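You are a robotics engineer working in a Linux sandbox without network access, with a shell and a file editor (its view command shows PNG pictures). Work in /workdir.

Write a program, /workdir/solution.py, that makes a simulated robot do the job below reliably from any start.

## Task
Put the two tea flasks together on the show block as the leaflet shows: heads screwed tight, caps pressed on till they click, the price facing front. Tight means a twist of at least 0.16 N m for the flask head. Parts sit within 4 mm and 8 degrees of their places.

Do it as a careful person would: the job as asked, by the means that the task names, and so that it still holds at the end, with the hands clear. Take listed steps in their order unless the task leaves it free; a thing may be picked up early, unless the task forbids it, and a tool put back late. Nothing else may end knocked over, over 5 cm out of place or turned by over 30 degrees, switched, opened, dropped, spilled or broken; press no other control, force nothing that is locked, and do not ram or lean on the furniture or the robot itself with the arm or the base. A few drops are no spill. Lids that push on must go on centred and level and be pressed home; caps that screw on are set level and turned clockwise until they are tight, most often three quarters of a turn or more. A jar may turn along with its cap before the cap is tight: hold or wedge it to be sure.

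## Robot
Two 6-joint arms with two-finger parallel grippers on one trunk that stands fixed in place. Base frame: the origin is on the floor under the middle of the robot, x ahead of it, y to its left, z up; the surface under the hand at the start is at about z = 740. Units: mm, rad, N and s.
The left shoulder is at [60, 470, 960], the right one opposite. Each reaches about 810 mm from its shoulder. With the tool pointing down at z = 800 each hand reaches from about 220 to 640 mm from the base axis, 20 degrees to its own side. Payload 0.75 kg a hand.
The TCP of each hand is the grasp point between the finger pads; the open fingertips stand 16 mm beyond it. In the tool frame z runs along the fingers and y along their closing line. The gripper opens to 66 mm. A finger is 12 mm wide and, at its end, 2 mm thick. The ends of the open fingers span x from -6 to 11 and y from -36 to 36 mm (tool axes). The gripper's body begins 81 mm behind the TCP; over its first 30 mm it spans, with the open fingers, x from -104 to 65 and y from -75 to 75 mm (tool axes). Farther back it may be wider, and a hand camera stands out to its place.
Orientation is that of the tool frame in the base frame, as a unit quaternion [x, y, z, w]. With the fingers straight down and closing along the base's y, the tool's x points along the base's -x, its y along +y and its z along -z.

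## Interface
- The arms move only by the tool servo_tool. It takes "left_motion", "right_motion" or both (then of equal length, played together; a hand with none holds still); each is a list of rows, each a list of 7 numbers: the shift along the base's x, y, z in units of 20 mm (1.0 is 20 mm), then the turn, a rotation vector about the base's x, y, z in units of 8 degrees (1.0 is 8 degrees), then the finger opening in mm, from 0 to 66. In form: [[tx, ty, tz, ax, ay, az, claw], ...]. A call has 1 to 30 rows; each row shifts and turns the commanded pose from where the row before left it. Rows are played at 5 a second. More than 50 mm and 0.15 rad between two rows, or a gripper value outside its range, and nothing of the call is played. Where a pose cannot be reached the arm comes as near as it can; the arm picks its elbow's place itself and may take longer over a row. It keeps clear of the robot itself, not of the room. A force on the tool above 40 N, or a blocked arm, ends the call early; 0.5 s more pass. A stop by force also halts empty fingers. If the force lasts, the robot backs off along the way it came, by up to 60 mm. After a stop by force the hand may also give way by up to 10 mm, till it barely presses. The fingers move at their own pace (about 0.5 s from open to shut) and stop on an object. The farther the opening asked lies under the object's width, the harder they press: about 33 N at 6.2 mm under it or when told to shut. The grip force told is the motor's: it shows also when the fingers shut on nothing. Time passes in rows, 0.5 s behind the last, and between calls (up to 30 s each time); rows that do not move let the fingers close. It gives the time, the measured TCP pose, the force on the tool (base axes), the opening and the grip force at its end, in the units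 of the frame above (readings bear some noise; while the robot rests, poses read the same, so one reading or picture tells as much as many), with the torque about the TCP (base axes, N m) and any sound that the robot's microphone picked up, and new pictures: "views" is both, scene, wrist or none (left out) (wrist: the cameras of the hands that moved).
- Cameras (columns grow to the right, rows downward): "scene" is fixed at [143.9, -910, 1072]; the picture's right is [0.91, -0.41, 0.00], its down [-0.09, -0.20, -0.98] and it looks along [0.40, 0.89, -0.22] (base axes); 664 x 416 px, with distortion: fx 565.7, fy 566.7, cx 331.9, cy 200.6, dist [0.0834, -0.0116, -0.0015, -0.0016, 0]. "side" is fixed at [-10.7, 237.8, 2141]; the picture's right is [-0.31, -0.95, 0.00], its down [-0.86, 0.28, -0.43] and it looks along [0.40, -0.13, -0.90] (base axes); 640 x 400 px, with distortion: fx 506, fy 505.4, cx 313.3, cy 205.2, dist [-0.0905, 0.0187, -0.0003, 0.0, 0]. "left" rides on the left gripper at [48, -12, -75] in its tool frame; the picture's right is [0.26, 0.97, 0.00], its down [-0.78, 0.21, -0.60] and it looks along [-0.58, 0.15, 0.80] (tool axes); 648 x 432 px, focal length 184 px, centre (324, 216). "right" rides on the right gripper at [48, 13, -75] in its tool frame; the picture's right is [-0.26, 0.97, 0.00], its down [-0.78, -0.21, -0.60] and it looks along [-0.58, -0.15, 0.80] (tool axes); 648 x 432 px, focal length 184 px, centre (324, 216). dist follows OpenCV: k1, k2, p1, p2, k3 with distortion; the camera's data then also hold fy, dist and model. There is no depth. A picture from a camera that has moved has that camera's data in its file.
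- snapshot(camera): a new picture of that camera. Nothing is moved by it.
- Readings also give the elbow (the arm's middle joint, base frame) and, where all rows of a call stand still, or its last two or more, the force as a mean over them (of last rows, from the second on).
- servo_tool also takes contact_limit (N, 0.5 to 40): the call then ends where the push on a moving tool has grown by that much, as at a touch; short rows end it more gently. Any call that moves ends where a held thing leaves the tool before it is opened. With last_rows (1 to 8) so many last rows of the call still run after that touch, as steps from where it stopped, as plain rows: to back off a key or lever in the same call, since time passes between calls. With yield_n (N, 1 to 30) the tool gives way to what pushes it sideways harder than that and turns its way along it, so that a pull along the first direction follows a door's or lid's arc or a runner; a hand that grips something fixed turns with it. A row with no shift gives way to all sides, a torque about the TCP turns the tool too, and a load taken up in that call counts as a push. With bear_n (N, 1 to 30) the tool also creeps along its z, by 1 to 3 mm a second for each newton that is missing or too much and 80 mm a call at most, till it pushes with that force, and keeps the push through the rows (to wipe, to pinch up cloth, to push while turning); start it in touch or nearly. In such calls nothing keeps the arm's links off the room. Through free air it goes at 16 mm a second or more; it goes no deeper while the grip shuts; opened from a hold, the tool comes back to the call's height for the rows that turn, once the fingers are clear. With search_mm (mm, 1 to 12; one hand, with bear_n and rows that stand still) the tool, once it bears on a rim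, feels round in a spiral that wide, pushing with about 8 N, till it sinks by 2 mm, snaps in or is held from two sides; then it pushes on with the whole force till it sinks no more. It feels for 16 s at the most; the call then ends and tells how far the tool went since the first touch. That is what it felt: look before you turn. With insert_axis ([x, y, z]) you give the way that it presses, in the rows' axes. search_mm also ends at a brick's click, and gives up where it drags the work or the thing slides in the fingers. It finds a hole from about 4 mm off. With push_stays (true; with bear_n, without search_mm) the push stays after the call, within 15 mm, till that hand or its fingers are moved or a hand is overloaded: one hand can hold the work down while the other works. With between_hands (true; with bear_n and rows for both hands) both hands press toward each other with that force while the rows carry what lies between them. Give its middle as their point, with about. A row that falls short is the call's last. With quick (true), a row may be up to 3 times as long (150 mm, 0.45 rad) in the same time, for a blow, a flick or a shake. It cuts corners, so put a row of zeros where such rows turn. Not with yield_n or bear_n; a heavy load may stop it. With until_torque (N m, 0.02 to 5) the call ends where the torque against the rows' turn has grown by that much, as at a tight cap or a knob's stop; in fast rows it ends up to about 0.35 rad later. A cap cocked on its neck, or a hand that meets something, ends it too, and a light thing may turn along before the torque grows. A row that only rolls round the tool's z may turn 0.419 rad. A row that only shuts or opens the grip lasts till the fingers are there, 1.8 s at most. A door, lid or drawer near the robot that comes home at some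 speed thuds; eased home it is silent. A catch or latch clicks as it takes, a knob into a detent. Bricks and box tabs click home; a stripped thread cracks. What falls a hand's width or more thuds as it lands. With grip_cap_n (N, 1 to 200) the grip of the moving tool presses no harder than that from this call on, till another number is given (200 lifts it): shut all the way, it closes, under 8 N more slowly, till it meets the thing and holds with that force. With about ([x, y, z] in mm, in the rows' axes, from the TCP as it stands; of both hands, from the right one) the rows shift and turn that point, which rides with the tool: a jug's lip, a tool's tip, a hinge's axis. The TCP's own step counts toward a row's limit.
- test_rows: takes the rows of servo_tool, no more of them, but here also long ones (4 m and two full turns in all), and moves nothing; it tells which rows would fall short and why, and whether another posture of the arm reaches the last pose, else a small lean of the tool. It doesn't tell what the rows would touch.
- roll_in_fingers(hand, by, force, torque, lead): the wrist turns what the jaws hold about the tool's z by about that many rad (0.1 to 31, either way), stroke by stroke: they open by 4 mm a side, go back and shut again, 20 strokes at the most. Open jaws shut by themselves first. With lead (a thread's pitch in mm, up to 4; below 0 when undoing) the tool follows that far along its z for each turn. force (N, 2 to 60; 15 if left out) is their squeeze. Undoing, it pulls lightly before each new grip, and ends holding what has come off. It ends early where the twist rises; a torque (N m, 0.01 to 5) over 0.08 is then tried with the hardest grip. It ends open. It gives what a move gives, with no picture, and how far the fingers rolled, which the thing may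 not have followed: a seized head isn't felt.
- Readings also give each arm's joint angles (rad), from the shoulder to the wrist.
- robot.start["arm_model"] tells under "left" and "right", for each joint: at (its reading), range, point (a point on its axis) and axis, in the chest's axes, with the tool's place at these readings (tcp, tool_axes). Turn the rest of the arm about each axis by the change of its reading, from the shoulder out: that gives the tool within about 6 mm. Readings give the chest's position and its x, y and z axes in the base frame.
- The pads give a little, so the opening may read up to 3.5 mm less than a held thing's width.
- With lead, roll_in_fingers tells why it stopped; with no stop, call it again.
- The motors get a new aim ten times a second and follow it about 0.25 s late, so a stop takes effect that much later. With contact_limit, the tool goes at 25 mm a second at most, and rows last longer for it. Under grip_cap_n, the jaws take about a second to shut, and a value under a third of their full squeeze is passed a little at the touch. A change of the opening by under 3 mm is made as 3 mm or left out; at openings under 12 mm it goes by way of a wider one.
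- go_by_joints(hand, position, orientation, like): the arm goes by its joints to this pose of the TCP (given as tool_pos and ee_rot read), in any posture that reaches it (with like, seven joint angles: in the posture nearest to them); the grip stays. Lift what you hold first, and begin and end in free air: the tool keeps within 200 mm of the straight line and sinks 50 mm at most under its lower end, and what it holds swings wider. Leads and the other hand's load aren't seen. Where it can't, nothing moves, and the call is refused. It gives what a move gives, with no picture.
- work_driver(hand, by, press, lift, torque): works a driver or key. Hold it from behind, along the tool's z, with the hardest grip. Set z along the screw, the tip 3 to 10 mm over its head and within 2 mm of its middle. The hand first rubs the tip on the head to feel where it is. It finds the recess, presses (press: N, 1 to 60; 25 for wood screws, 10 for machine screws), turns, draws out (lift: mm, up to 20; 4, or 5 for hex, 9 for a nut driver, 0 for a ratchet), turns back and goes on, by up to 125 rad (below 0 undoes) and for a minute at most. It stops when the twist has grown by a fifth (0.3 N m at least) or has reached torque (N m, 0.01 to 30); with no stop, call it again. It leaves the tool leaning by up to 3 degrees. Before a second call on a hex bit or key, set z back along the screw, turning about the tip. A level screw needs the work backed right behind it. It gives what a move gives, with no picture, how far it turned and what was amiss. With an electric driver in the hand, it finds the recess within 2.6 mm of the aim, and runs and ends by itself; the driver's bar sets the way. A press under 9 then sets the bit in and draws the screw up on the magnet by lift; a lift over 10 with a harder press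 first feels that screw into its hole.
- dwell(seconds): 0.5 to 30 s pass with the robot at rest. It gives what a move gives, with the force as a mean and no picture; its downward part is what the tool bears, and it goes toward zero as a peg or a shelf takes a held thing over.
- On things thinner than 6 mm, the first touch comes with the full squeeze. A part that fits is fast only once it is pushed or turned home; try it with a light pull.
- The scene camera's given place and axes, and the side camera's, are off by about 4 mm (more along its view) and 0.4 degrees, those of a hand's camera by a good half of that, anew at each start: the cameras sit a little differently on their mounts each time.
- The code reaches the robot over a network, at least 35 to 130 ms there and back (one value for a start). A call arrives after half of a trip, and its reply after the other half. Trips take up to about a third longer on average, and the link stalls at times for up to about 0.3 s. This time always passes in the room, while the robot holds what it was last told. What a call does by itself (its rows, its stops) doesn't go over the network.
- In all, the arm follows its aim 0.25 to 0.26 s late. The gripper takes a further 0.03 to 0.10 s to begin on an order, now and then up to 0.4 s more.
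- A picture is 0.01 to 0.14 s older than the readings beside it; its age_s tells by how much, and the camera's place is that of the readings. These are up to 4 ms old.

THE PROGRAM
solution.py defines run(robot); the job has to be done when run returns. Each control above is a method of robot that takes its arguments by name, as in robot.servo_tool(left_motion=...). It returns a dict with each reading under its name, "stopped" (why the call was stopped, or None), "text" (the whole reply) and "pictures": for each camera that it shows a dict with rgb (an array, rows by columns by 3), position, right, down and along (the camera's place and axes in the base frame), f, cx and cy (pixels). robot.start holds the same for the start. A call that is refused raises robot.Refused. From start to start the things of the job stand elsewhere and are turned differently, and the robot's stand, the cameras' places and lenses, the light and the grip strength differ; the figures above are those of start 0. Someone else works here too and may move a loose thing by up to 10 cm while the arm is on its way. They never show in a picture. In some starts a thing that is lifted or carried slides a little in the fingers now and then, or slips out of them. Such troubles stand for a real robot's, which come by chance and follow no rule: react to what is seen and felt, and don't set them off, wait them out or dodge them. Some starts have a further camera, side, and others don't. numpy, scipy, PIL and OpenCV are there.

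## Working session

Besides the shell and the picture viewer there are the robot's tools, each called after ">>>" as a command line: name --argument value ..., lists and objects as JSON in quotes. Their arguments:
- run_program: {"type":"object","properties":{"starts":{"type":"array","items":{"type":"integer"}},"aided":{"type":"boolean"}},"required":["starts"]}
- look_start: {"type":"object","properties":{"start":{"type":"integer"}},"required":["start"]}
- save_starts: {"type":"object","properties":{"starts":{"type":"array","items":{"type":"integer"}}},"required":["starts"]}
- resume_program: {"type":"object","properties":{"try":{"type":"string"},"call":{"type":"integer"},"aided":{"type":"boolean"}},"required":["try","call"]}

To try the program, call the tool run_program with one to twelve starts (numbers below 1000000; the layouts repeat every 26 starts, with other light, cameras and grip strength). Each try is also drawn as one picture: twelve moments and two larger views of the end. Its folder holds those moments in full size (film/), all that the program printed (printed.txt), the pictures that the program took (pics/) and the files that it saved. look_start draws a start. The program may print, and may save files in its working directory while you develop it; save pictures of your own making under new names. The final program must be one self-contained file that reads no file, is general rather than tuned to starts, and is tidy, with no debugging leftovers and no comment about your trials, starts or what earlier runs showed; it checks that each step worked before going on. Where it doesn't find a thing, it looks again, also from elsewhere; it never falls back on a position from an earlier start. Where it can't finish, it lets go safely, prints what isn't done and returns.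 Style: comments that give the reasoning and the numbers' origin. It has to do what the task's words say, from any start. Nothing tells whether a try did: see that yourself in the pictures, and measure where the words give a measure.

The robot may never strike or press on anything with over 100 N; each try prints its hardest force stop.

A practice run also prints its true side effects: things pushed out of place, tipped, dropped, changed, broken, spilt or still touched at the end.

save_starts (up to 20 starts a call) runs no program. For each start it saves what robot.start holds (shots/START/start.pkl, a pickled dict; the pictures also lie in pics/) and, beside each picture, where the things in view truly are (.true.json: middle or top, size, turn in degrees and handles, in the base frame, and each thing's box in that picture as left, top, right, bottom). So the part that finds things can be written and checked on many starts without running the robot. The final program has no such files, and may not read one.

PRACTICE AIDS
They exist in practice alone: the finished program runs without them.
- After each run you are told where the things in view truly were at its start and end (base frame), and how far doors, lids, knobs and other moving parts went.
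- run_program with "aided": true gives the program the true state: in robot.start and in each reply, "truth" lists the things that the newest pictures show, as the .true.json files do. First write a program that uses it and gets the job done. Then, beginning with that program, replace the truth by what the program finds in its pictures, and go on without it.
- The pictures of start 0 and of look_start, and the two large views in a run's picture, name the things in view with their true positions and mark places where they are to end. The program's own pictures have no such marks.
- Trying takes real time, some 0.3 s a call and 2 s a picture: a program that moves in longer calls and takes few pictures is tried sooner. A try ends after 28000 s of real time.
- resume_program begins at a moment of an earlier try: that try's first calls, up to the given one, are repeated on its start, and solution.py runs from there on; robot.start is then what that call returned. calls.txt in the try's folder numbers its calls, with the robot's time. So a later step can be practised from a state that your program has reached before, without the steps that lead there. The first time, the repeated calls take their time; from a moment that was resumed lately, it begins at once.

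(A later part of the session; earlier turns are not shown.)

View /workdir/tmp/m.png

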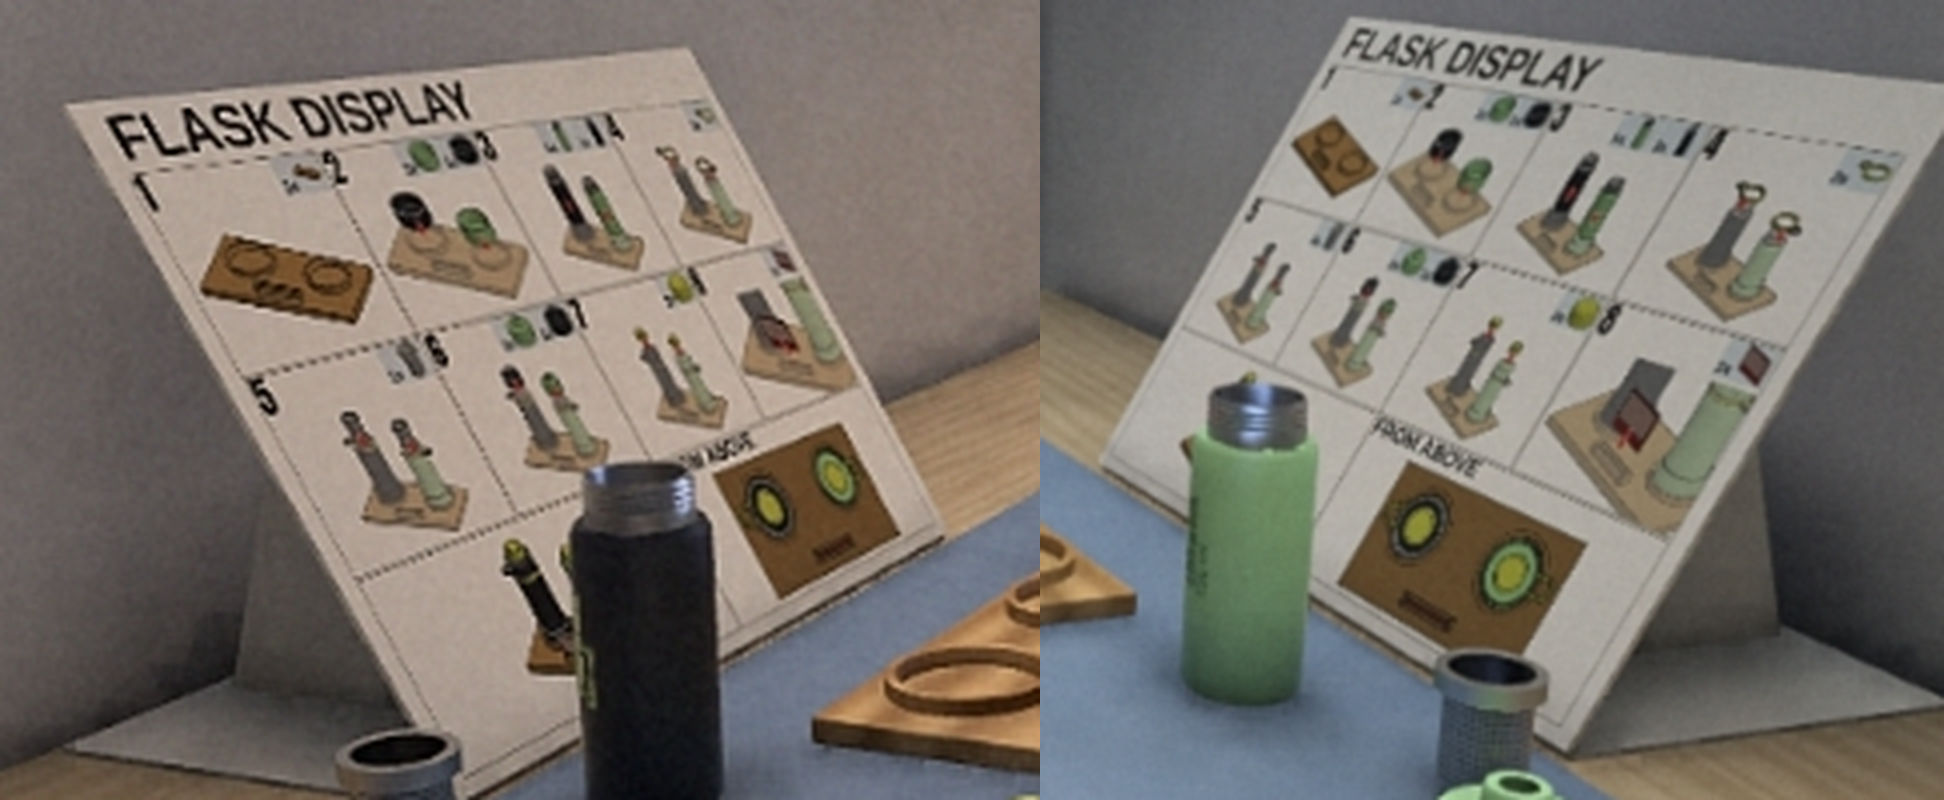

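>>> look_start --start 10

```text
time_s: 0.0
left_tool_pos: [323.5, 144.6, 1018.8]
left_ee_rot: [0.001, 1.0, 0.005, -0.003]
left_contact_force: [0.8, 0.0, 0.4]
left_torque: [0.04, 0.0, -0.02]
left_finger_gap: 66.1
left_grip_force: 0.0
left_joint angles: [0.89, 0.215, 0.0, 1.429, 0.0, 1.511, 0.888]
left_elbow: [137.1, 374.9, 1240.0]
right_tool_pos: [378.4, -177.6, 997.6]
right_ee_rot: [-0.001, 1.0, -0.004, -0.004]
right_contact_force: [-0.5, 0.0, -0.1]
right_torque: [-0.01, 0.02, -0.03]
right_finger_gap: 66.1
right_grip_force: 0.0
right_joint angles: [0.744, 0.269, 0.0, 1.422, 0.0, 1.463, 0.74]
right_elbow: [161.2, -376.9, 1232.8]
chest position: [-0.1, 0.0, 960.0]
chest axes: [[1.0, 0.0, 0.0], [0.0, 1.0, 0.0], [0.0, 0.0, 1.0]]
pictures: runs/003_start10/pics/000_scene.png, runs/003_start10/pics/000_right.png, runs/003_start10/pics/000_left.png, runs/003_start10/pics/000_side.png
```

View /workdir/runs/003_start10/pics/000_side.png

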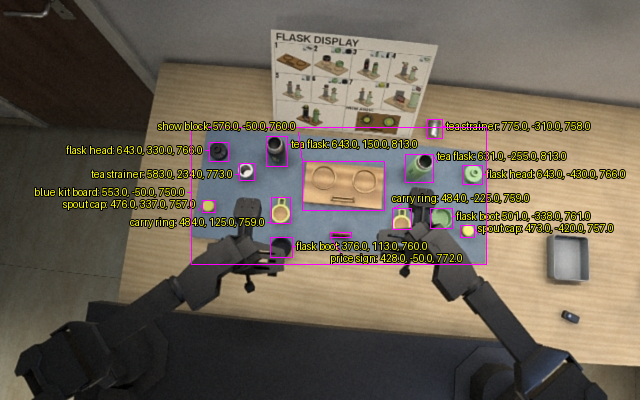

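```bash
cd /workdir; ls -R runs; python3 - <<'E'
from PIL import Image
ims=[Image.open(f'shots/{s}/pics/000_side.png') for s in [1,2,3,8,10,15,21,22,24]]
W=max(i.width for i in ims);H=max(i.height for i in ims)
m=Image.new('RGB',(W*3,H*3))
for k,i in enumerate(ims): m.paste(i,((k%3)*W,(k//3)*H))
m.save('tmp/m.png'); print([i.size for i in ims])
E
```

```text
runs:
003_start10

runs/003_start10:
pics

runs/003_start10/pics:
000_left.json
000_left.png
000_right.json
000_right.png
000_scene.json
000_scene.png
000_side.json
000_side.png
[(640, 400), (640, 400), (640, 400), (640, 400), (640, 400), (640, 400), (640, 400), (640, 400), (640, 400)]
```

View /workdir/tmp/m.png

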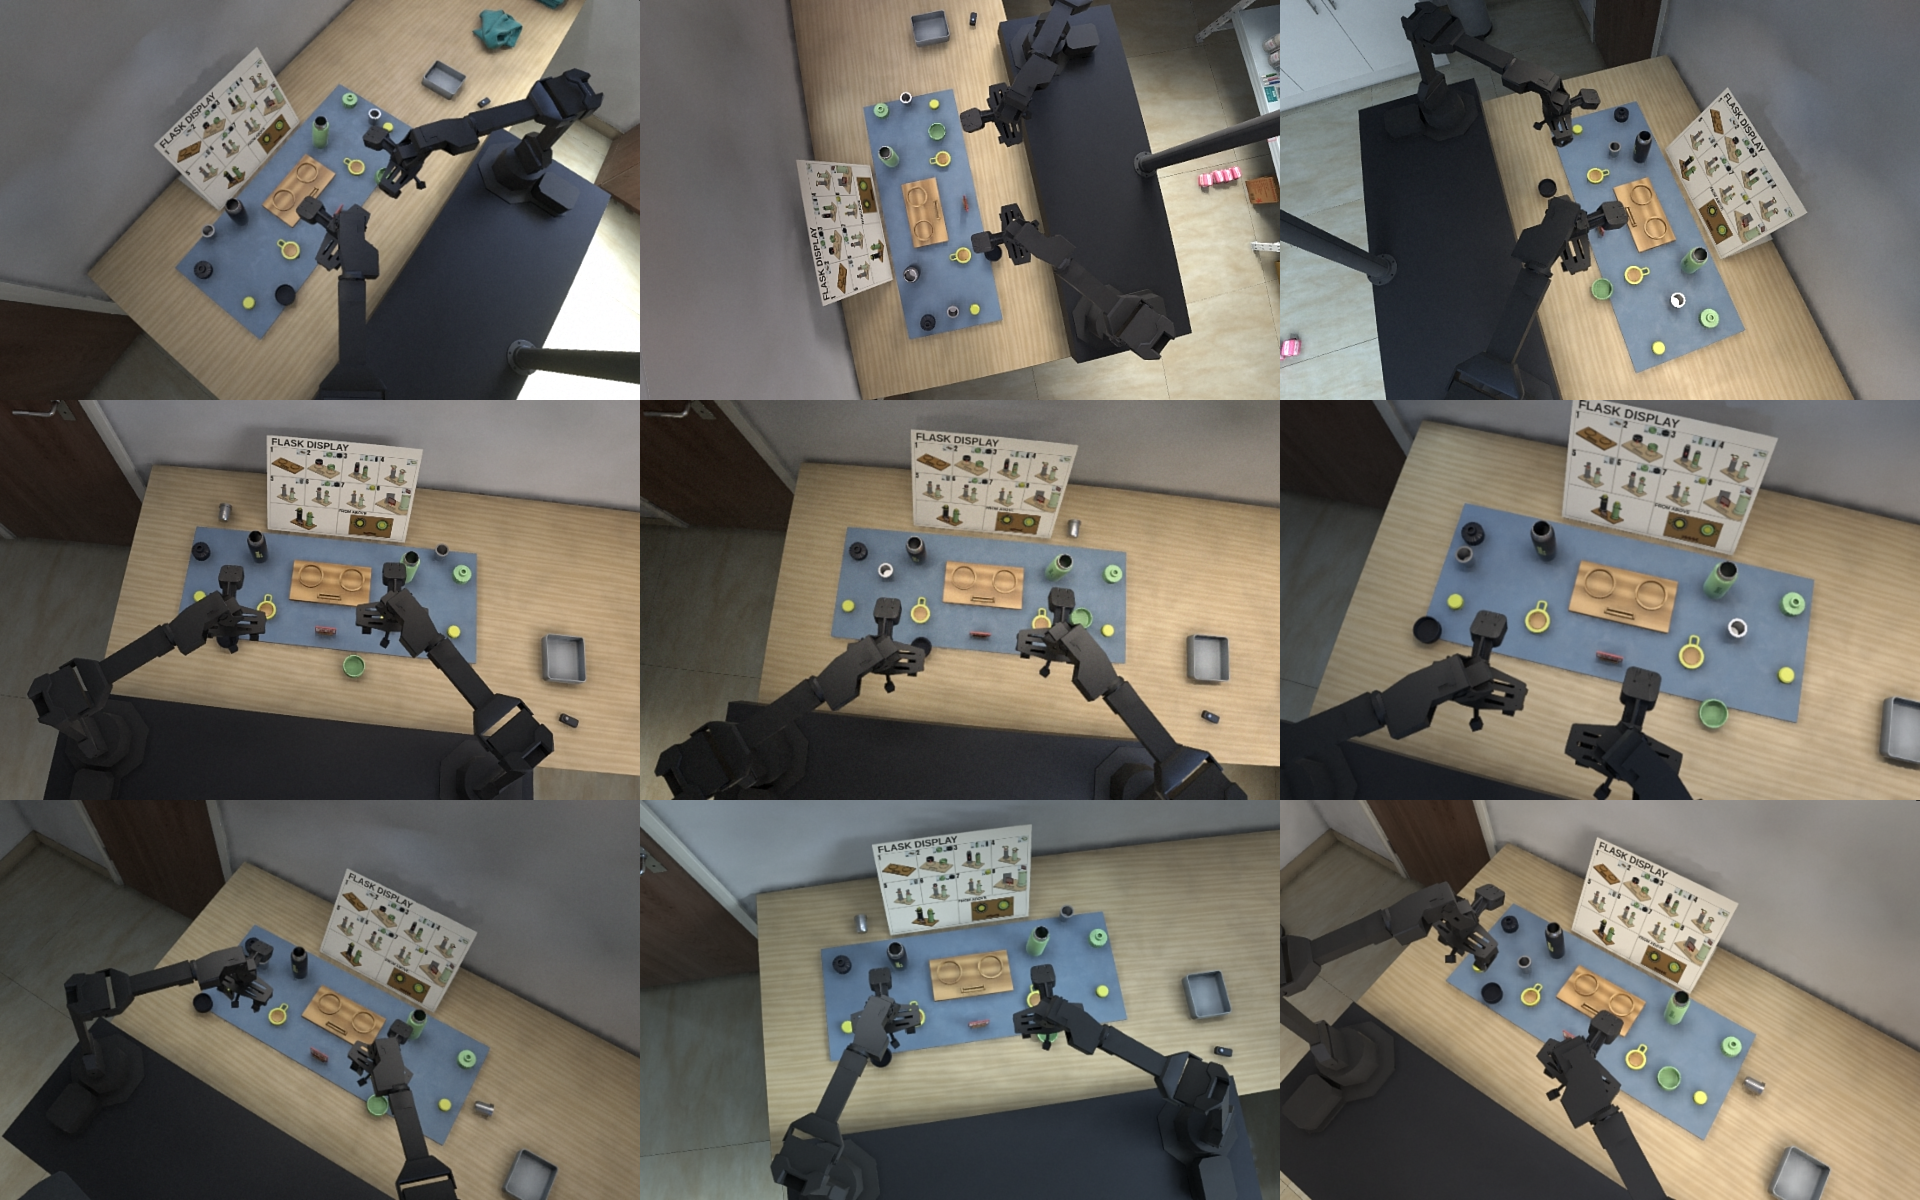

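```bash
cd /workdir; cat > tmp/cam.py <<'E'
import numpy as np, cv2, pickle, json
def ray(c,u,v):
    K=np.array([[c['f'],0,c['cx']],[0,c.get('fy',c['f']),c['cy']],[0,0,1.]])
    d=np.array(c.get('dist',[0,0,0,0,0]),float)
    x,y=cv2.undistortPoints(np.array([[[u,v]]],float),K,d)[0,0]
    r=x*np.array(c['right'])+y*np.array(c['down'])+np.array(c['along'])
    return np.array(c['position'],float),r/np.linalg.norm(r)
def tri(rs):
    A=np.zeros((3,3));b=np.zeros(3)
    for o,r in rs:
        M=np.eye(3)-np.outer(r,r);A+=M;b+=M@o
    return np.linalg.solve(A,b)
def load(s): return pickle.load(open(f'/workdir/shots/{s}/start.pkl','rb'))
E
cd tmp; python3 - <<'E'
from cam import *
P=load(0)['pictures']
for a,b in [((424,105),(222,96)),((567,115),(366,62)),((365,217),(243,189)),((487,277),(371,160))]:
    print(tri([ray(P['scene'],*a),ray(P['side'],*b)]).round())
E
```

```text
[ 884.  212. 1007.]
[ 877. -211. 1008.]
[732. 223. 749.]
[ 725. -201.  740.]
```

```bash
cd /workdir; cat > tmp/lib0.py <<'E'
import numpy as np, pickle, os
from scipy.spatial.transform import Rotation as Rot
np.set_printoptions(precision=2, suppress=True, linewidth=160)
DOWN=Rot.from_quat([0,1,0,0])
def ori(yaw=0,pitch=0,roll=0):
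    # pitch>0: fingers lean forward (+x)
    return Rot.from_euler('z',yaw,degrees=True)*Rot.from_euler('y',-pitch,degrees=True)*Rot.from_euler('x',roll,degrees=True)*DOWN
class B:
    def __init__(s,robot):
        s.r=robot; s.last=robot.start; s.g={'left':66,'right':66}; s.log=[]
    def pose(s,h): return np.array(s.last[h+'_tool_pos']),Rot.from_quat(s.last[h+'_ee_rot'])
    def rows(s,h,p,R,g,step=30,ang=0.12,n=None,tail=0):
        p0,R0=s.pose(h)
        d=np.array(p)-p0; w=(R*R0.inv()).as_rotvec()
        n=n or max(1,int(np.ceil(max(np.linalg.norm(d)/step,np.linalg.norm(w)/ang))))
        return [list(d/n/20)+list(np.degrees(w)/n/8)+[g]]*n+[[0]*6+[g]]*tail
    def move(s,h,p,R,g=None,views='none',step=30,tail=0,**k):
        if g is not None: s.g[h]=g
        rows=s.rows(h,p,R,s.g[h],step=step,tail=tail)
        while len(rows)>30:
            s.last=s.r.servo_tool(**{h+'_motion':rows[:30]},views='none',**k); rows=rows[30:]
        s.last=s.r.servo_tool(**{h+'_motion':rows},views=views,**k)
        q,Q=s.pose(h)
        print(h,'want',np.array(p),'got',q,'err',q-np.array(p),np.degrees((Q*R.inv()).as_rotvec()),'F',s.last[h+'_contact_force'],'t',s.last['time_s'],s.last['stopped'])
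        return s.last
    def snap(s,c):
        r=s.r.snapshot(camera=c); return r
E
cat > solution.py <<'E'
import os
exec(open('/workdir/tmp/lib0.py').read())
def run(robot):
    print(os.getcwd(), os.listdir('.'))
    print([a for a in dir(robot) if not a.startswith('_')])
    b=B(robot)
    for k in range(3):
        r=robot.servo_tool(left_motion=[[0,0,0,0,0,0,66]]); print(r['left_tool_pos'],r['left_ee_rot'],r['time_s'])
    print(r['text']); print(r.keys())
    b.last=r
    n=np.array([-0.866,0,0.5]); up=np.array([0.5,0,0.866]); o=np.array([730,0,745.])
    b.move('left',[500,100,1000],ori(0,20))
    for v,ys in [(250,[150,50,-50,-140]),(160,[-140,-50,50,150]),(75,[60,-60,-100])]:
        for y in ys:
            p=o+up*v+n*55+np.array([0,y,0])
            b.move('left',p,ori(0,25),views='wrist')
    b.move('left',[550,0,950],ori(0,25),views='both')
    print(robot.snapshot(camera='left')['text'])
E
```

```text
(no output)
```

>>> run_program --starts '[0]'

```text
start 0: the program ran to its end; ended at 15 s after 17 calls; force stops 0; side effects: none; picture: runs/004_start0/film.png
truly, at the start (base frame, mm): flask boot middle [404.0, 378.0, 761.0], turned -73.0 degrees; tea flask middle [648.0, 217.0, 813.0], turned 51.0 degrees; tea strainer middle [561.0, 357.0, 773.0], turned 26.0 degrees; carry ring middle [484.0, 175.0, 759.0], turned 0.0 degrees; flask boot middle [323.0, -112.0, 753.0], turned 39.0 degrees; tea flask middle [634.0, -217.0, 813.0], turned 39.0 degrees; tea strainer middle [709.0, -303.0, 773.0], turned -123.0 degrees; carry ring middle [484.0, -175.0, 759.0], turned 0.0 degrees; price sign middle [428.0, 0.0, 772.0], turned -90.0 degrees; flask head middle [649.0, 393.0, 766.0], turned -23.0 degrees; spout cap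 middle [473.0, 370.0, 757.0], turned -90.0 degrees; flask head middle [659.0, -396.0, 766.0], turned 137.0 degrees; spout cap middle [473.0, -370.0, 757.0], turned -90.0 degrees
truly, at the end (base frame, mm): flask boot middle [404.0, 378.0, 761.0], turned -73.0 degrees; tea flask middle [648.0, 217.0, 813.0], turned 51.0 degrees; tea strainer middle [561.0, 357.0, 773.0], turned 26.0 degrees; carry ring middle [484.0, 175.0, 759.0], turned 0.0 degrees; flask boot middle [323.0, -112.0, 753.0], turned 39.0 degrees; tea flask middle [634.0, -217.0, 813.0], turned 39.0 degrees; tea strainer middle [709.0, -303.0, 773.0], turned -123.0 degrees; carry ring middle [484.0, -175.0, 759.0], turned 0.0 degrees; price sign middle [428.0, 0.0, 772.0], turned -90.0 degrees; flask head middle [649.0, 393.0, 766.0], turned -23.0 degrees; spout cap middle [473.0, 370.0, 757.0], turned -90.0 degrees; flask head middle [659.0, -396.0, 766.0], turned 137.0 degrees; spout cap middle [473.0, -370.0, 757.0], turned -90.0 degrees; show block middle [575.0, 0.0, 760.0], turned -90.0 degrees; blue kit board middle [553.0, 0.0, 750.0], turned -90.0 degrees; flask leaflet middle [833.0, 0.0, 873.0], turned -90.0 degrees
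nt angles: [1.052, 0.281, 0.0, 1.124, 0.0, 1.749, 1.049]
right_elbow: [129.1, -348.0, 1232.0]
left joints allow a turn about the tool's z of: [4.014, -1.92]
chest position: [0.0, -0.1, 960.1]
chest axes: [[1.0, 0.0, 0.0], [0.0, 1.0, 0.0], [0.0, 0.0, 1.0]]
dict_keys(['stopped', 'text', 'time_s', 'left_tool_pos', 'left_ee_rot', 'left_contact_force', 'left_mean force', 'left_torque', 'left_finger_gap', 'left_grip_force', 'left_joint angles', 'left_elbow', 'right_tool_pos', 'right_ee_rot', 'right_contact_force', 'right_mean force', 'right_torque', 'right_finger_gap', 'right_grip_force', 'right_joint angles', 'right_elbow', "left joints allow a turn about the tool's z of", 'chest position', 'chest axes', 'pictures'])
left want [ 500  100 1000] got [494.6 101.9 998.6] err [-5.4  1.9 -1.4] [-0.03  0.77 -0.47] F [-14.8, 15.8, -5.1] t 4.7 None
left want [807.37 150.   989.  ] got [567.7 110.3 997. ] err [-239.67  -39.7     8.  ] [-0.62  3.68 -0.37] F [-8.6, 6.4, -1.5] t 5.9 None
left want [807.37  50.   989.  ] got [568.1 111.1 993.7] err [-239.27   61.1     4.7 ] [-0.4   4.02 -0.32] F [-5.8, 4.8, -1.0] t 6.7 None
left want [807.37 -50.   989.  ] got [568.2 111.1 993.8] err [-239.17  161.1     4.8 ] [-0.4   3.91 -0.32] F [-6.3, 4.7, 0.5] t 7.5 None
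left want [ 807.37 -140.    989.  ] got [568.4 111.  993.1] err [-238.97  251.      4.1 ] [-0.4   4.02 -0.32] F [-4.9, 4.8, -0.4] t 8.3 None
left want [ 762.37 -140.    911.06] got [568.7 110.8 990.8] err [-193.67  250.8    79.74] [-0.29  4.27 -0.3 ] F [-5.1, 4.0, 1.1] t 9.1 None
left want [762.37 -50.   911.06] got [568.9 110.5 992.4] err [-193.47  160.5    81.34] [-0.4   4.02 -0.32] F [-3.8, 2.5, 1.1] t 9.9 None
left want [762.37  50.   911.06] got [569.7 110.2 991.9] err [-192.67   60.2    80.84] [-0.51  3.8  -0.35] F [-3.5, 3.6, 1.6] t 10.7 None
left want [762.37 150.   911.06] got [571.3 111.3 989.9] err [-191.07  -38.7    78.84] [-0.51  3.91 -0.35] F [-2.6, 3.3, 1.3] t 11.5 None
left want [719.87  60.   837.45] got [572.1 111.4 986.5] err [-147.77   51.4   149.05] [-0.51  4.02 -0.35] F [-2.8, 1.6, 2.4] t 12.3 None
left want [719.87 -60.   837.45] got [572.9 110.9 985.3] err [-146.97  170.9   147.85] [-0.49  3.91 -0.46] F [-2.0, 0.8, 3.4] t 13.1 None
left want [ 719.87 -100.    837.45] got [573.7 110.6 985.5] err [-146.17  210.6   148.05] [-0.6   3.8  -0.48] F [-1.0, 0.6, 3.0] t 13.9 None
left want [550   0 950] got [573.6 106.5 985.8] err [ 23.6 106.5  35.8] [-0.85  3.1  -0.42] F [-1.0, 0.6, 2.7] t 14.7 None
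taken
```

```bash
cd /workdir; ls -R runs/004_start0 | head -60; cat runs/004_start0/printed.txt | head -60; cat runs/004_start0/calls.txt | cut -c1-400
```

```text
runs/004_start0:
calls.txt
film
film.png
pics
printed.txt
solution.py

runs/004_start0/film:
00_0s.png
01_0s.png
02_6s.png
03_6s.png
04_6s.png
05_12s.png
06_12s.png
07_15s.png
08_15s.png
09_15s.png
10_15s.png
11_15s.png

runs/004_start0/pics:
000_left.json
000_left.png
000_right.json
000_right.png
000_scene.json
000_scene.png
000_side.json
000_side.png
005_left.json
005_left.png
007_left.json
007_left.png
008_left.json
008_left.png
009_left.json
009_left.png
010_left.json
010_left.png
011_left.json
011_left.png
012_left.json
012_left.png
013_left.json
013_left.png
015_left.json
015_left.png
016_left.json
016_left.png
017_left.json
017_left.png
018_left.json
018_left.png
018_scene.json
018_scene.png
019_left.json
019_left.png
/workdir/runs/004_start0 ['.link', 'solution.py', 'printed.txt', 'pics']
['Refused', 'start']
[265.1, 118.9, 1066.3] [0.0, 1.0, 0.006, -0.003] 0.8
[265.1, 118.8, 1066.4] [0.0, 1.0, 0.006, -0.003] 1.6
[265.1, 118.8, 1066.4] [0.0, 1.0, 0.006, -0.003] 2.4
time_s: 2.4
left_tool_pos: [265.1, 118.8, 1066.4]
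left_ee_rot: [0.0, 1.0, 0.006, -0.003]
left_contact_force: [-1.4, 3.8, -2.9]
left_mean force: [-1.68, 3.74, -3.18]
left_torque: [-0.24, -0.07, 0.0]
left_finger_gap: 66.1
left_grip_force: 0.0
left_joint angles: [1.044, 0.171, 0.0, 1.33, -0.002, 1.653, 1.042]
left_elbow: [115.0, 375.0, 1244.9]
right_tool_pos: [274.9, -93.2, 1081.9]
right_ee_rot: [-0.002, 1.0, -0.005, -0.003]
right_contact_force: [-4.1, -6.5, -5.3]
right_mean force: [-4.14, -6.56, -5.72]
right_torque: [0.23, -0.14, 0.0]
right_finger_gap: 66.1
right_grip_force: 0.2
right_joint angles: [1.052, 0.281, 0.0, 1.124, 0.0, 1.749, 1.049]
right_elbow: [129.1, -348.0, 1232.0]
left joints allow a turn about the tool's z of: [4.014, -1.92]
chest position: [0.0, -0.1, 960.1]
chest axes: [[1.0, 0.0, 0.0], [0.0, 1.0, 0.0], [0.0, 0.0, 1.0]]
dict_keys(['stopped', 'text', 'time_s', 'left_tool_pos', 'left_ee_rot', 'left_contact_force', 'left_mean force', 'left_torque', 'left_finger_gap', 'left_grip_force', 'left_joint angles', 'left_elbow', 'right_tool_pos', 'right_ee_rot', 'right_contact_force', 'right_mean force', 'right_torque', 'right_finger_gap', 'right_grip_force', 'right_joint angles', 'right_elbow', "left joints allow a turn about the tool's z of", 'chest position', 'chest axes', 'pictures'])
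left want [ 500  100 1000] got [494.6 101.9 998.6] err [-5.4  1.9 -1.4] [-0.03  0.77 -0.47] F [-14.8, 15.8, -5.1] t 4.7 None
left want [807.37 150.   989.  ] got [567.7 110.3 997. ] err [-239.67  -39.7     8.  ] [-0.62  3.68 -0.37] F [-8.6, 6.4, -1.5] t 5.9 None
left want [807.37  50.   989.  ] got [568.1 111.1 993.7] err [-239.27   61.1     4.7 ] [-0.4   4.02 -0.32] F [-5.8, 4.8, -1.0] t 6.7 None
left want [807.37 -50.   989.  ] got [568.2 111.1 993.8] err [-239.17  161.1     4.8 ] [-0.4   3.91 -0.32] F [-6.3, 4.7, 0.5] t 7.5 None
left want [ 807.37 -140.    989.  ] got [568.4 111.  993.1] err [-238.97  251.      4.1 ] [-0.4   4.02 -0.32] F [-4.9, 4.8, -0.4] t 8.3 None
left want [ 762.37 -140.    911.06] got [568.7 110.8 990.8] err [-193.67  250.8    79.74] [-0.29  4.27 -0.3 ] F [-5.1, 4.0, 1.1] t 9.1 None
left want [762.37 -50.   911.06] got [568.9 110.5 992.4] err [-193.47  160.5    81.34] [-0.4   4.02 -0.32] F [-3.8, 2.5, 1.1] t 9.9 None
left want [762.37  50.   911.06] got [569.7 110.2 991.9] err [-192.67   60.2    80.84] [-0.51  3.8  -0.35] F [-3.5, 3.6, 1.6] t 10.7 None
left want [762.37 150.   911.06] got [571.3 111.3 989.9] err [-191.07  -38.7    78.84] [-0.51  3.91 -0.35] F [-2.6, 3.3, 1.3] t 11.5 None
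left want [719.87  60.   837.45] got [572.1 111.4 986.5] err [-147.77   51.4   149.05] [-0.51  4.02 -0.35] F [-2.8, 1.6, 2.4] t 12.3 None
left want [719.87 -60.   837.45] got [572.9 110.9 985.3] err [-146.97  170.9   147.85] [-0.49  3.91 -0.46] F [-2.0, 0.8, 3.4] t 13.1 None
left want [ 719.87 -100.    837.45] got [573.7 110.6 985.5] err [-146.17  210.6   148.05] [-0.6   3.8  -0.48] F [-1.0, 0.6, 3.0] t 13.9 None
left want [550   0 950] got [573.6 106.5 985.8] err [ 23.6 106.5  35.8] [-0.85  3.1  -0.42] F [-1.0, 0.6, 2.7] t 14.7 None
taken
1 0.8 s servo_tool
2 1.6 s servo_tool
3 2.4 s servo_tool
4 4.7 s servo_tool
5 5.9 s servo_tool
6 6.7 s servo_tool
7 7.5 s servo_tool
8 8.3 s servo_tool
9 9.1 s servo_tool
10 9.9 s servo_tool
11 10.7 s servo_tool
12 11.5 s servo_tool
13 12.3 s servo_tool
14 13.1 s servo_tool
15 13.9 s servo_tool
16 14.7 s servo_tool
17 14.8 s snapshot
```

View /workdir/runs/004_start0/film.png

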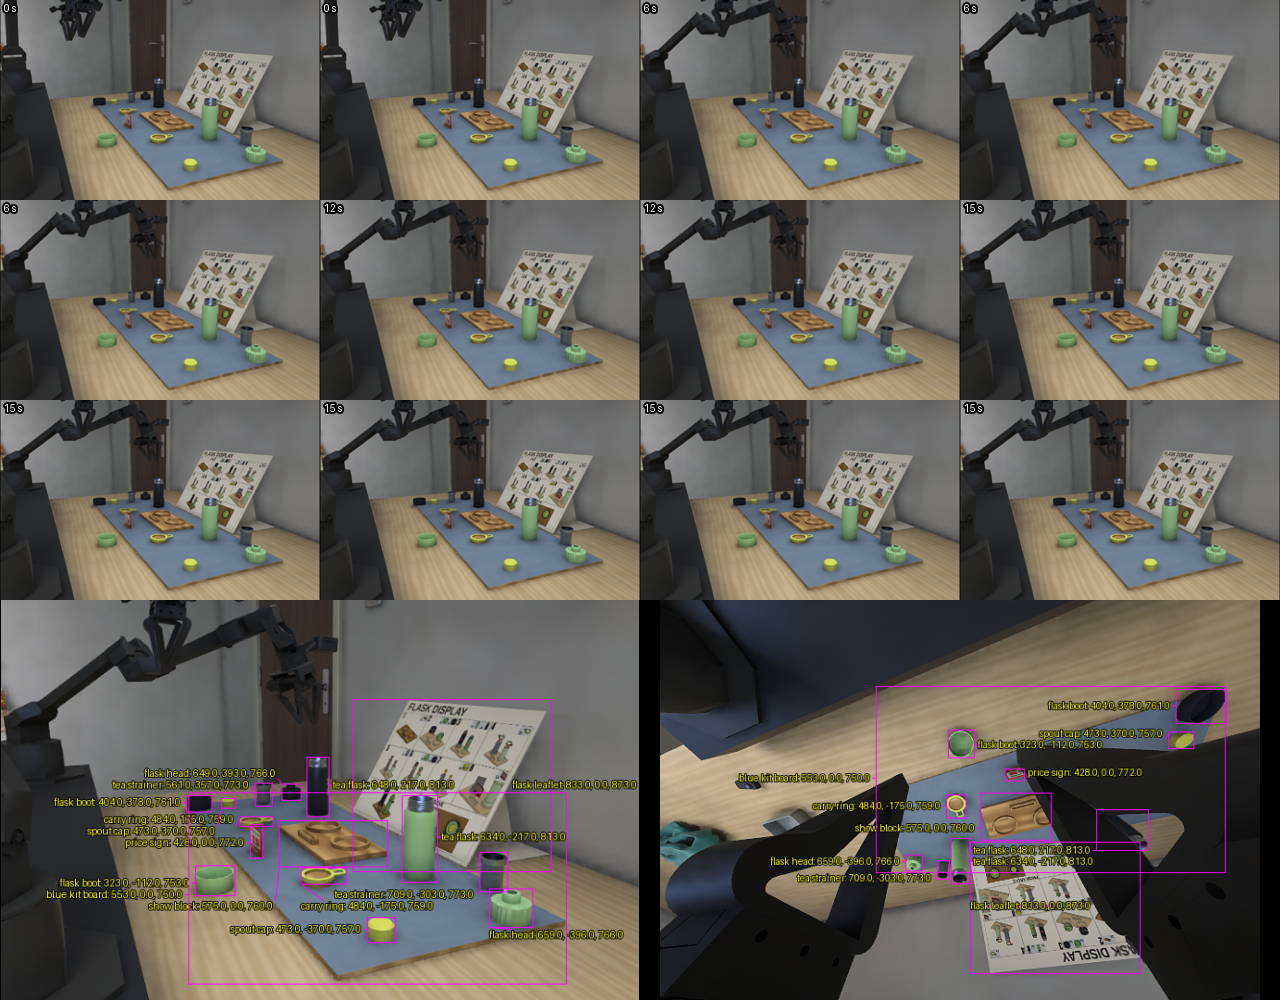

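```bash
cd /workdir; cat > tmp/kin.py <<'E'
import numpy as np
from scipy.spatial.transform import Rotation as Rot
class Arm:
    def __init__(s,model,chest):
        keep=[i for i,r in enumerate(model['range']) if r[1]>r[0]]
        s.keep=keep
        s.at=np.array(model['at'])[keep]; s.range=np.array(model['range'])[keep]
        s.pt=np.array(model['point'])[keep]+chest; s.ax=np.array(model['axis'])[keep]
        s.ax/=np.linalg.norm(s.ax,axis=1)[:,None]
        s.tcp=np.array(model['tcp'])+chest; s.R=Rot.from_matrix(np.array(model['tool_axes']).T).as_matrix()
    def fk(s,q,jac=False):
        R=np.eye(3);t=np.zeros(3);P=[];A=[]
        for k in range(6):
            P.append(R@s.pt[k]+t);A.append(R@s.ax[k])
            Q=Rot.from_rotvec(s.ax[k]*(q[k]-s.at[k])).as_matrix()
            t=R@(s.pt[k]-Q@s.pt[k])+t;R=R@Q
        p=R@s.tcp+t;R=R@s.R
        if not jac: return p,R
        P=np.array(P);A=np.array(A)
        return p,R,np.vstack([np.cross(A,p-P).T,A.T]),P
    def ik(s,p,R,q):
        q=np.array(q,float)
        for it in range(60):
            p0,R0,J,_=s.fk(q,True)
            e=np.r_[p-p0,200*Rot.from_matrix(R@R0.T).as_rotvec()]
            if np.linalg.norm(e)<0.05: return q,0
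            J=J*np.array([1,1,1,200,200,200])[:,None]
            dq=np.linalg.solve(J.T@J+25*np.eye(6),J.T@e)
            dq*=min(1,0.3/np.abs(dq).max())
            q=np.clip(q+dq,s.range[:,0],s.range[:,1])
        return q,np.linalg.norm(e)
E
cd tmp; python3 - <<'E'
from cam import *; from kin import *
np.set_printoptions(precision=3,suppress=True)
for s in [0,1,5]:
  d=load(s)
  for h in ['left','right']:
    a=Arm(d['arm_model'][h],np.array([0,0,960.]))
    p,R,J,P=a.fk(np.zeros(6),True)
    print(s,h,p,R.T.round(3).tolist(),P.round(1).tolist(),J[3:].T.round(3).tolist())
E
```

```text
0 left [ 119.504  469.988 1759.768] [[1.0, -0.001, 0.001], [0.001, 1.0, 0.0], [-0.001, -0.0, 1.0]] [[60.0, 470.0, 912.0], [60.0, 470.0, 960.0], [119.5, 470.0, 1260.0], [119.6, 470.0, 1460.1], [119.6, 470.0, 1560.1], [119.6, 470.0, 1664.8]] [[0.0, 0.0, -1.0], [-0.0, 1.0, 0.0], [-0.0, 1.0, -0.0], [0.0, 0.0, -1.0], [-0.0, 1.0, 0.0], [0.0, -0.0, -1.0]]
0 right [ 119.548 -470.083 1759.714] [[1.0, 0.001, 0.001], [-0.001, 1.0, 0.0], [-0.001, -0.0, 1.0]] [[60.0, -470.0, 911.9], [60.0, -470.0, 960.0], [119.6, -470.0, 1260.0], [119.6, -470.0, 1460.0], [119.6, -470.0, 1560.0], [119.6, -470.1, 1664.7]] [[0.0, 0.0, 1.0], [-0.0, 1.0, 0.0], [-0.0, 1.0, -0.0], [-0.0, 0.0, 1.0], [-0.0, 1.0, -0.0], [-0.0, -0.0, 1.0]]
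1 left [ 119.535  470.008 1759.811] [[1.0, -0.001, 0.001], [0.001, 1.0, -0.0], [-0.001, 0.0, 1.0]] [[60.0, 470.0, 911.9], [60.0, 470.0, 960.0], [119.6, 470.0, 1260.0], [119.6, 470.0, 1460.0], [119.5, 470.0, 1560.0], [119.5, 470.1, 1664.8]] [[0.0, 0.0, -1.0], [0.0, 1.0, 0.0], [0.0, 1.0, 0.0], [-0.0, -0.0, -1.0], [0.0, 1.0, 0.0], [-0.0, -0.0, -1.0]]
1 right [ 119.475 -470.007 1759.618] [[1.0, 0.001, 0.001], [-0.001, 1.0, -0.0], [-0.001, 0.0, 1.0]] [[60.0, -470.0, 912.0], [60.0, -470.0, 960.0], [119.6, -470.0, 1260.0], [119.5, -469.9, 1459.9], [119.5, -469.9, 1559.9], [119.5, -470.0, 1664.6]] [[0.0, 0.0, 1.0], [0.0, 1.0, 0.0], [0.0, 1.0, -0.0], [-0.0, 0.0, 1.0], [0.0, 1.0, 0.0], [0.0, -0.0, 1.0]]
5 left [ 119.411  470.024 1759.825] [[1.0, -0.001, 0.001], [0.001, 1.0, -0.0], [-0.001, 0.0, 1.0]] [[60.0, 470.0, 911.9], [60.0, 470.0, 960.0], [119.6, 470.0, 1260.1], [119.5, 470.1, 1460.0], [119.5, 470.0, 1560.0], [119.5, 470.0, 1664.8]] [[0.0, 0.0, -1.0], [-0.0, 1.0, 0.0], [-0.0, 1.0, -0.0], [0.0, 0.0, -1.0], [-0.0, 1.0, -0.0], [0.0, -0.0, -1.0]]
5 right [ 119.684 -469.996 1759.791] [[1.0, 0.001, 0.001], [-0.001, 1.0, 0.0], [-0.001, -0.0, 1.0]] [[60.0, -470.0, 912.0], [60.0, -470.0, 960.0], [119.6, -470.0, 1260.0], [119.5, -470.0, 1460.0], [119.6, -470.0, 1560.1], [119.7, -470.0, 1664.8]] [[0.0, 0.0, 1.0], [-0.0, 1.0, 0.0], [-0.0, 1.0, -0.0], [-0.0, -0.0, 1.0], [-0.0, 1.0, -0.0], [-0.0, -0.0, 1.0]]
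```

```bash
cd /workdir; cat >> tmp/lib0.py <<'E'
SH={'left':np.array([60,470,960.]),'right':np.array([60,-470,960.])}
def radial(h,p,pitch,dyaw=0,roll=0):
    d=np.array(p)-SH[h]
    return ori(np.degrees(np.arctan2(d[1],d[0]))+dyaw,pitch)*Rot.from_euler('z',roll,degrees=True)
def wr(h,p,R): return np.linalg.norm(np.array(p)-199.7*R.apply([0,0,1])-SH[h])
def fit(h,p,R,lim=588):
    p=np.array(p,float)
    while wr(h,p,R)>lim: p=p-R.apply([0,0,1])*[1,1,0]*2
    return p
E
cat > solution.py <<'E'
import os
exec(open('/workdir/tmp/lib0.py').read())
def run(robot):
    b=B(robot)
    t={x['name']:x for x in robot.start['truth']} if isinstance(robot.start['truth'],list) else None
    y0=t['price sign']['centre'][1]
    n=np.array([-0.866,0,0.5]); up=np.array([0.5,0,0.866]); o=np.array([730,y0,745.])
    for h,sg in [('right',-1),('left',1)]:
        home=b.pose(h)
        p=np.array([560,y0+sg*150,980]); b.move(h,p,radial(h,p,58))
        for v,ys in [(260,[160,60,-30]),(180,[-30,60,160]),(130,[100,60,0])]:
            for y in ys:
                p=o+up*v+n*50+np.array([0,sg*y,0]); R=radial(h,p,58)
                p=fit(h,p,R)
                b.move(h,p,R,views='wrist')
        p=np.array([560,y0+sg*150,980]); b.move(h,p,radial(h,p,58))
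        b.move(h,*home)
E
```

```text
(no output)
```

>>> run_program --starts '[1]' --aided true

```text
start 1: the program ran to its end; ended at 38 s after 24 calls; force stops 0; side effects: none; picture: runs/005_start1/film.png
truly, at the start (base frame, mm): flask boot middle [403.0, 238.0, 761.0], turned 90.0 degrees; tea flask middle [663.0, 138.0, 813.0], turned 148.0 degrees; tea strainer middle [700.0, 233.0, 773.0], turned 120.0 degrees; carry ring middle [484.0, 125.0, 759.0], turned 0.0 degrees; flask boot middle [379.0, -249.0, 760.0], turned -120.0 degrees; tea flask middle [628.0, -233.0, 813.0], turned -37.0 degrees; tea strainer middle [531.0, -413.0, 773.0], turned -101.0 degrees; carry ring middle [484.0, -225.0, 759.0], turned 0.0 degrees; price sign middle [428.0, -50.0, 772.0], turned -90.0 degrees; flask head middle [643.0, 330.0, 766.0], turned -90.0 degrees; spout cap middle [473.0, 320.0, 757.0], turned -90.0 degrees; flask head middle [643.0, -430.0, 766.0], turned -90.0 degrees; spout cap middle [473.0, -420.0, 757.0], turned -90.0 degrees; blue kit board middle [553.0, -50.0, 750.0], turned -90.0 degrees; show block middle [576.0, -50.0, 760.0], turned -90.0 degrees
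truly, at the end (base frame, mm): flask boot middle [403.0, 238.0, 761.0], turned 90.0 degrees; tea flask middle [663.0, 138.0, 813.0], turned 148.0 degrees; tea strainer middle [700.0, 233.0, 773.0], turned 120.0 degrees; carry ring middle [484.0, 125.0, 759.0], turned 0.0 degrees; flask boot middle [379.0, -249.0, 760.0], turned -120.0 degrees; tea flask middle [628.0, -233.0, 813.0], turned -37.0 degrees; tea strainer middle [531.0, -413.0, 773.0], turned -101.0 degrees; carry ring middle [484.0, -225.0, 759.0], turned 0.0 degrees; price sign middle [428.0, -50.0, 772.0], turned -90.0 degrees; flask head middle [643.0, 330.0, 766.0], turned -90.0 degrees; spout cap middle [473.0, 320.0, 757.0], turned -90.0 degrees; flask head middle [643.0, -430.0, 766.0], turned -90.0 degrees; spout cap middle [473.0, -420.0, 757.0], turned -90.0 degrees; blue kit board middle [553.0, -50.0, 750.0], turned -90.0 degrees; show block middle [576.0, -50.0, 760.0], turned -90.0 degrees
729.4 -128.6  918.3] err [-3.35  3.48 -7.58] [0.05 0.61 0.41] F [-22.6, -11.4, 0.8] t 9.8 None
right want [ 767.13 -213.47  925.88] got [ 766.3 -215.   913.6] err [ -0.83  -1.53 -12.28] [-0.22  0.82 -0.09] F [-11.5, -4.0, -1.9] t 11.2 None
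right want [ 745.54 -152.85  882.58] got [ 746.9 -155.7  893.1] err [ 1.36 -2.85 10.52] [ 0.21 -0.54 -0.22] F [-22.7, -9.9, 2.2] t 12.4 None
right want [ 730.64 -120.96  882.58] got [ 731.7 -122.4  882.9] err [ 1.06 -1.44  0.32] [ 0.04 -0.24 -0.26] F [-24.7, -13.4, 1.1] t 13.4 None
right want [706.76 -77.29 882.58] got [707.  -76.8 883.3] err [0.24 0.49 0.72] [-0.06  0.06  0.17] F [-25.4, -14.8, 1.4] t 14.4 None
right want [ 560. -200.  980.] got [ 561.  -194.8  971.5] err [ 1.   5.2 -8.5] [-0.31  0.66  0.55] F [13.1, 7.5, -2.3] t 16.7 None
right want [ 325.9 -138.4 1006.2] got [ 326.  -145.3 1023.5] err [ 0.1 -6.9 17.3] [-1.03 -2.06  0.01] F [-8.1, -11.6, -5.6] t 19.4 None
left want [560. 100. 980.] got [557.6  98.6 986.6] err [-2.4 -1.4  6.6] [-0.22  0.4  -0.89] F [1.1, -1.0, 4.5] t 22.0 None
left want [727.87 152.26 995.16] got [727.7 154.2 987.1] err [-0.17  1.94 -8.06] [-0.03  0.51 -0.27] F [-22.0, 10.2, -3.9] t 23.8 None
left want [692.06  85.77 995.16] got [695.   86.1 995.3] err [2.94 0.33 0.14] [0.16 0.15 0.46] F [-21.5, 14.3, -2.6] t 25.1 None
left want [657.55  35.68 995.16] got [658.   36.2 979.6] err [  0.45   0.52 -15.56] [ 0.68  0.87 -0.01] F [-1.9, 2.3, -3.3] t 26.4 None
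left want [656.95  11.9  925.88] got [655.1  12.9 938.9] err [-1.85  1.   13.02] [-0.57 -0.35 -0.2 ] F [-18.9, 15.3, 0.4] t 27.4 None
left want [692.48  64.05 925.88] got [691.   60.  929.6] err [-1.48 -4.05  3.72] [-0.22 -0.73 -0.11] F [-19.9, 12.9, 0.1] t 28.6 None
left want [732.75 132.08 925.88] got [733.1 132.5 924. ] err [ 0.35  0.42 -1.88] [ 0.06 -0.15  0.03] F [-22.8, 11.7, 0.6] t 29.8 None
left want [706.76  77.29 882.58] got [708.4  80.7 882.4] err [ 1.64  3.41 -0.18] [0.05 0.71 0.42] F [-20.2, 12.2, 2.4] t 31.0 None
left want [689.56  51.33 882.58] got [690.6  50.8 882.9] err [ 1.04 -0.53  0.32] [-0.21 -0.64 -0.15] F [-3.9, 3.0, 1.2] t 32.1 None
left want [663.58  16.25 882.58] got [663.3  16.7 877.9] err [-0.28  0.45 -4.68] [0.17 0.33 0.03] F [3.7, -3.3, 0.9] t 33.1 None
left want [560. 100. 980.] got [561.8  95.5 969.1] err [  1.8  -4.5 -10.9] [ 0.98  1.2  -0.12] F [12.4, -10.0, -1.2] t 34.9 None
left want [342.2  89.6 992.5] got [ 342.3   93.2 1015. ] err [ 0.1  3.6 22.5] [ 0.46 -2.86 -0.13] F [-8.5, 12.6, -5.1] t 37.5 None
```

```bash
cd /workdir; cat > tmp/mont.py <<'E'
import sys
from PIL import Image, ImageDraw
# usage: mont.py cols scale rot180 [crop=l,t,r,b] files...
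a=sys.argv[1:]; cols=int(a[0]); sc=float(a[1]); rot=int(a[2]); a=a[3:]
crop=None
if a[0].startswith('crop='): crop=tuple(int(x) for x in a[0][5:].split(',')); a=a[1:]
ims=[]
for f in a:
    i=Image.open(f).convert('RGB')
    if crop: i=i.crop(crop)
    if rot: i=i.rotate(180)
    i=i.resize((int(i.width*sc),int(i.height*sc)),Image.LANCZOS)
    ImageDraw.Draw(i).text((3,3),f.split('/')[-1],fill=(255,255,0)); ims.append(i)
W=max(i.width for i in ims);H=max(i.height for i in ims)
m=Image.new('RGB',(W*cols,H*((len(ims)+cols-1)//cols)))
for k,i in enumerate(ims): m.paste(i,((k%cols)*W,(k//cols)*H))
m.save('/workdir/tmp/m.png')
E
ls runs/005_start1/pics/*.png; python3 tmp/mont.py 3 1 1 runs/005_start1/pics/0{02,03,04,05,06,07,08,09,10,11}_right.png 2>&1 | tail -1
```

```text
runs/005_start1/pics/000_left.png
runs/005_start1/pics/000_right.png
runs/005_start1/pics/000_scene.png
runs/005_start1/pics/000_side.png
runs/005_start1/pics/002_right.png
runs/005_start1/pics/003_right.png
runs/005_start1/pics/005_right.png
runs/005_start1/pics/006_right.png
runs/005_start1/pics/007_right.png
runs/005_start1/pics/008_right.png
runs/005_start1/pics/010_right.png
runs/005_start1/pics/011_right.png
runs/005_start1/pics/012_right.png
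runs/005_start1/pics/018_left.png
runs/005_start1/pics/019_left.png
runs/005_start1/pics/020_left.png
runs/005_start1/pics/021_left.png
runs/005_start1/pics/023_left.png
runs/005_start1/pics/024_left.png
runs/005_start1/pics/025_left.png
runs/005_start1/pics/026_left.png
runs/005_start1/pics/027_left.png
FileNotFoundError: [Errno 2] No such file or directory: 'runs/005_start1/pics/004_right.png'
```

```bash
cd /workdir; python3 tmp/mont.py 3 1 1 runs/005_start1/pics/0{05,06,07,08,10,11}_right.png runs/005_start1/pics/0{18,24,25}_left.png
```

```text
(no output)
```

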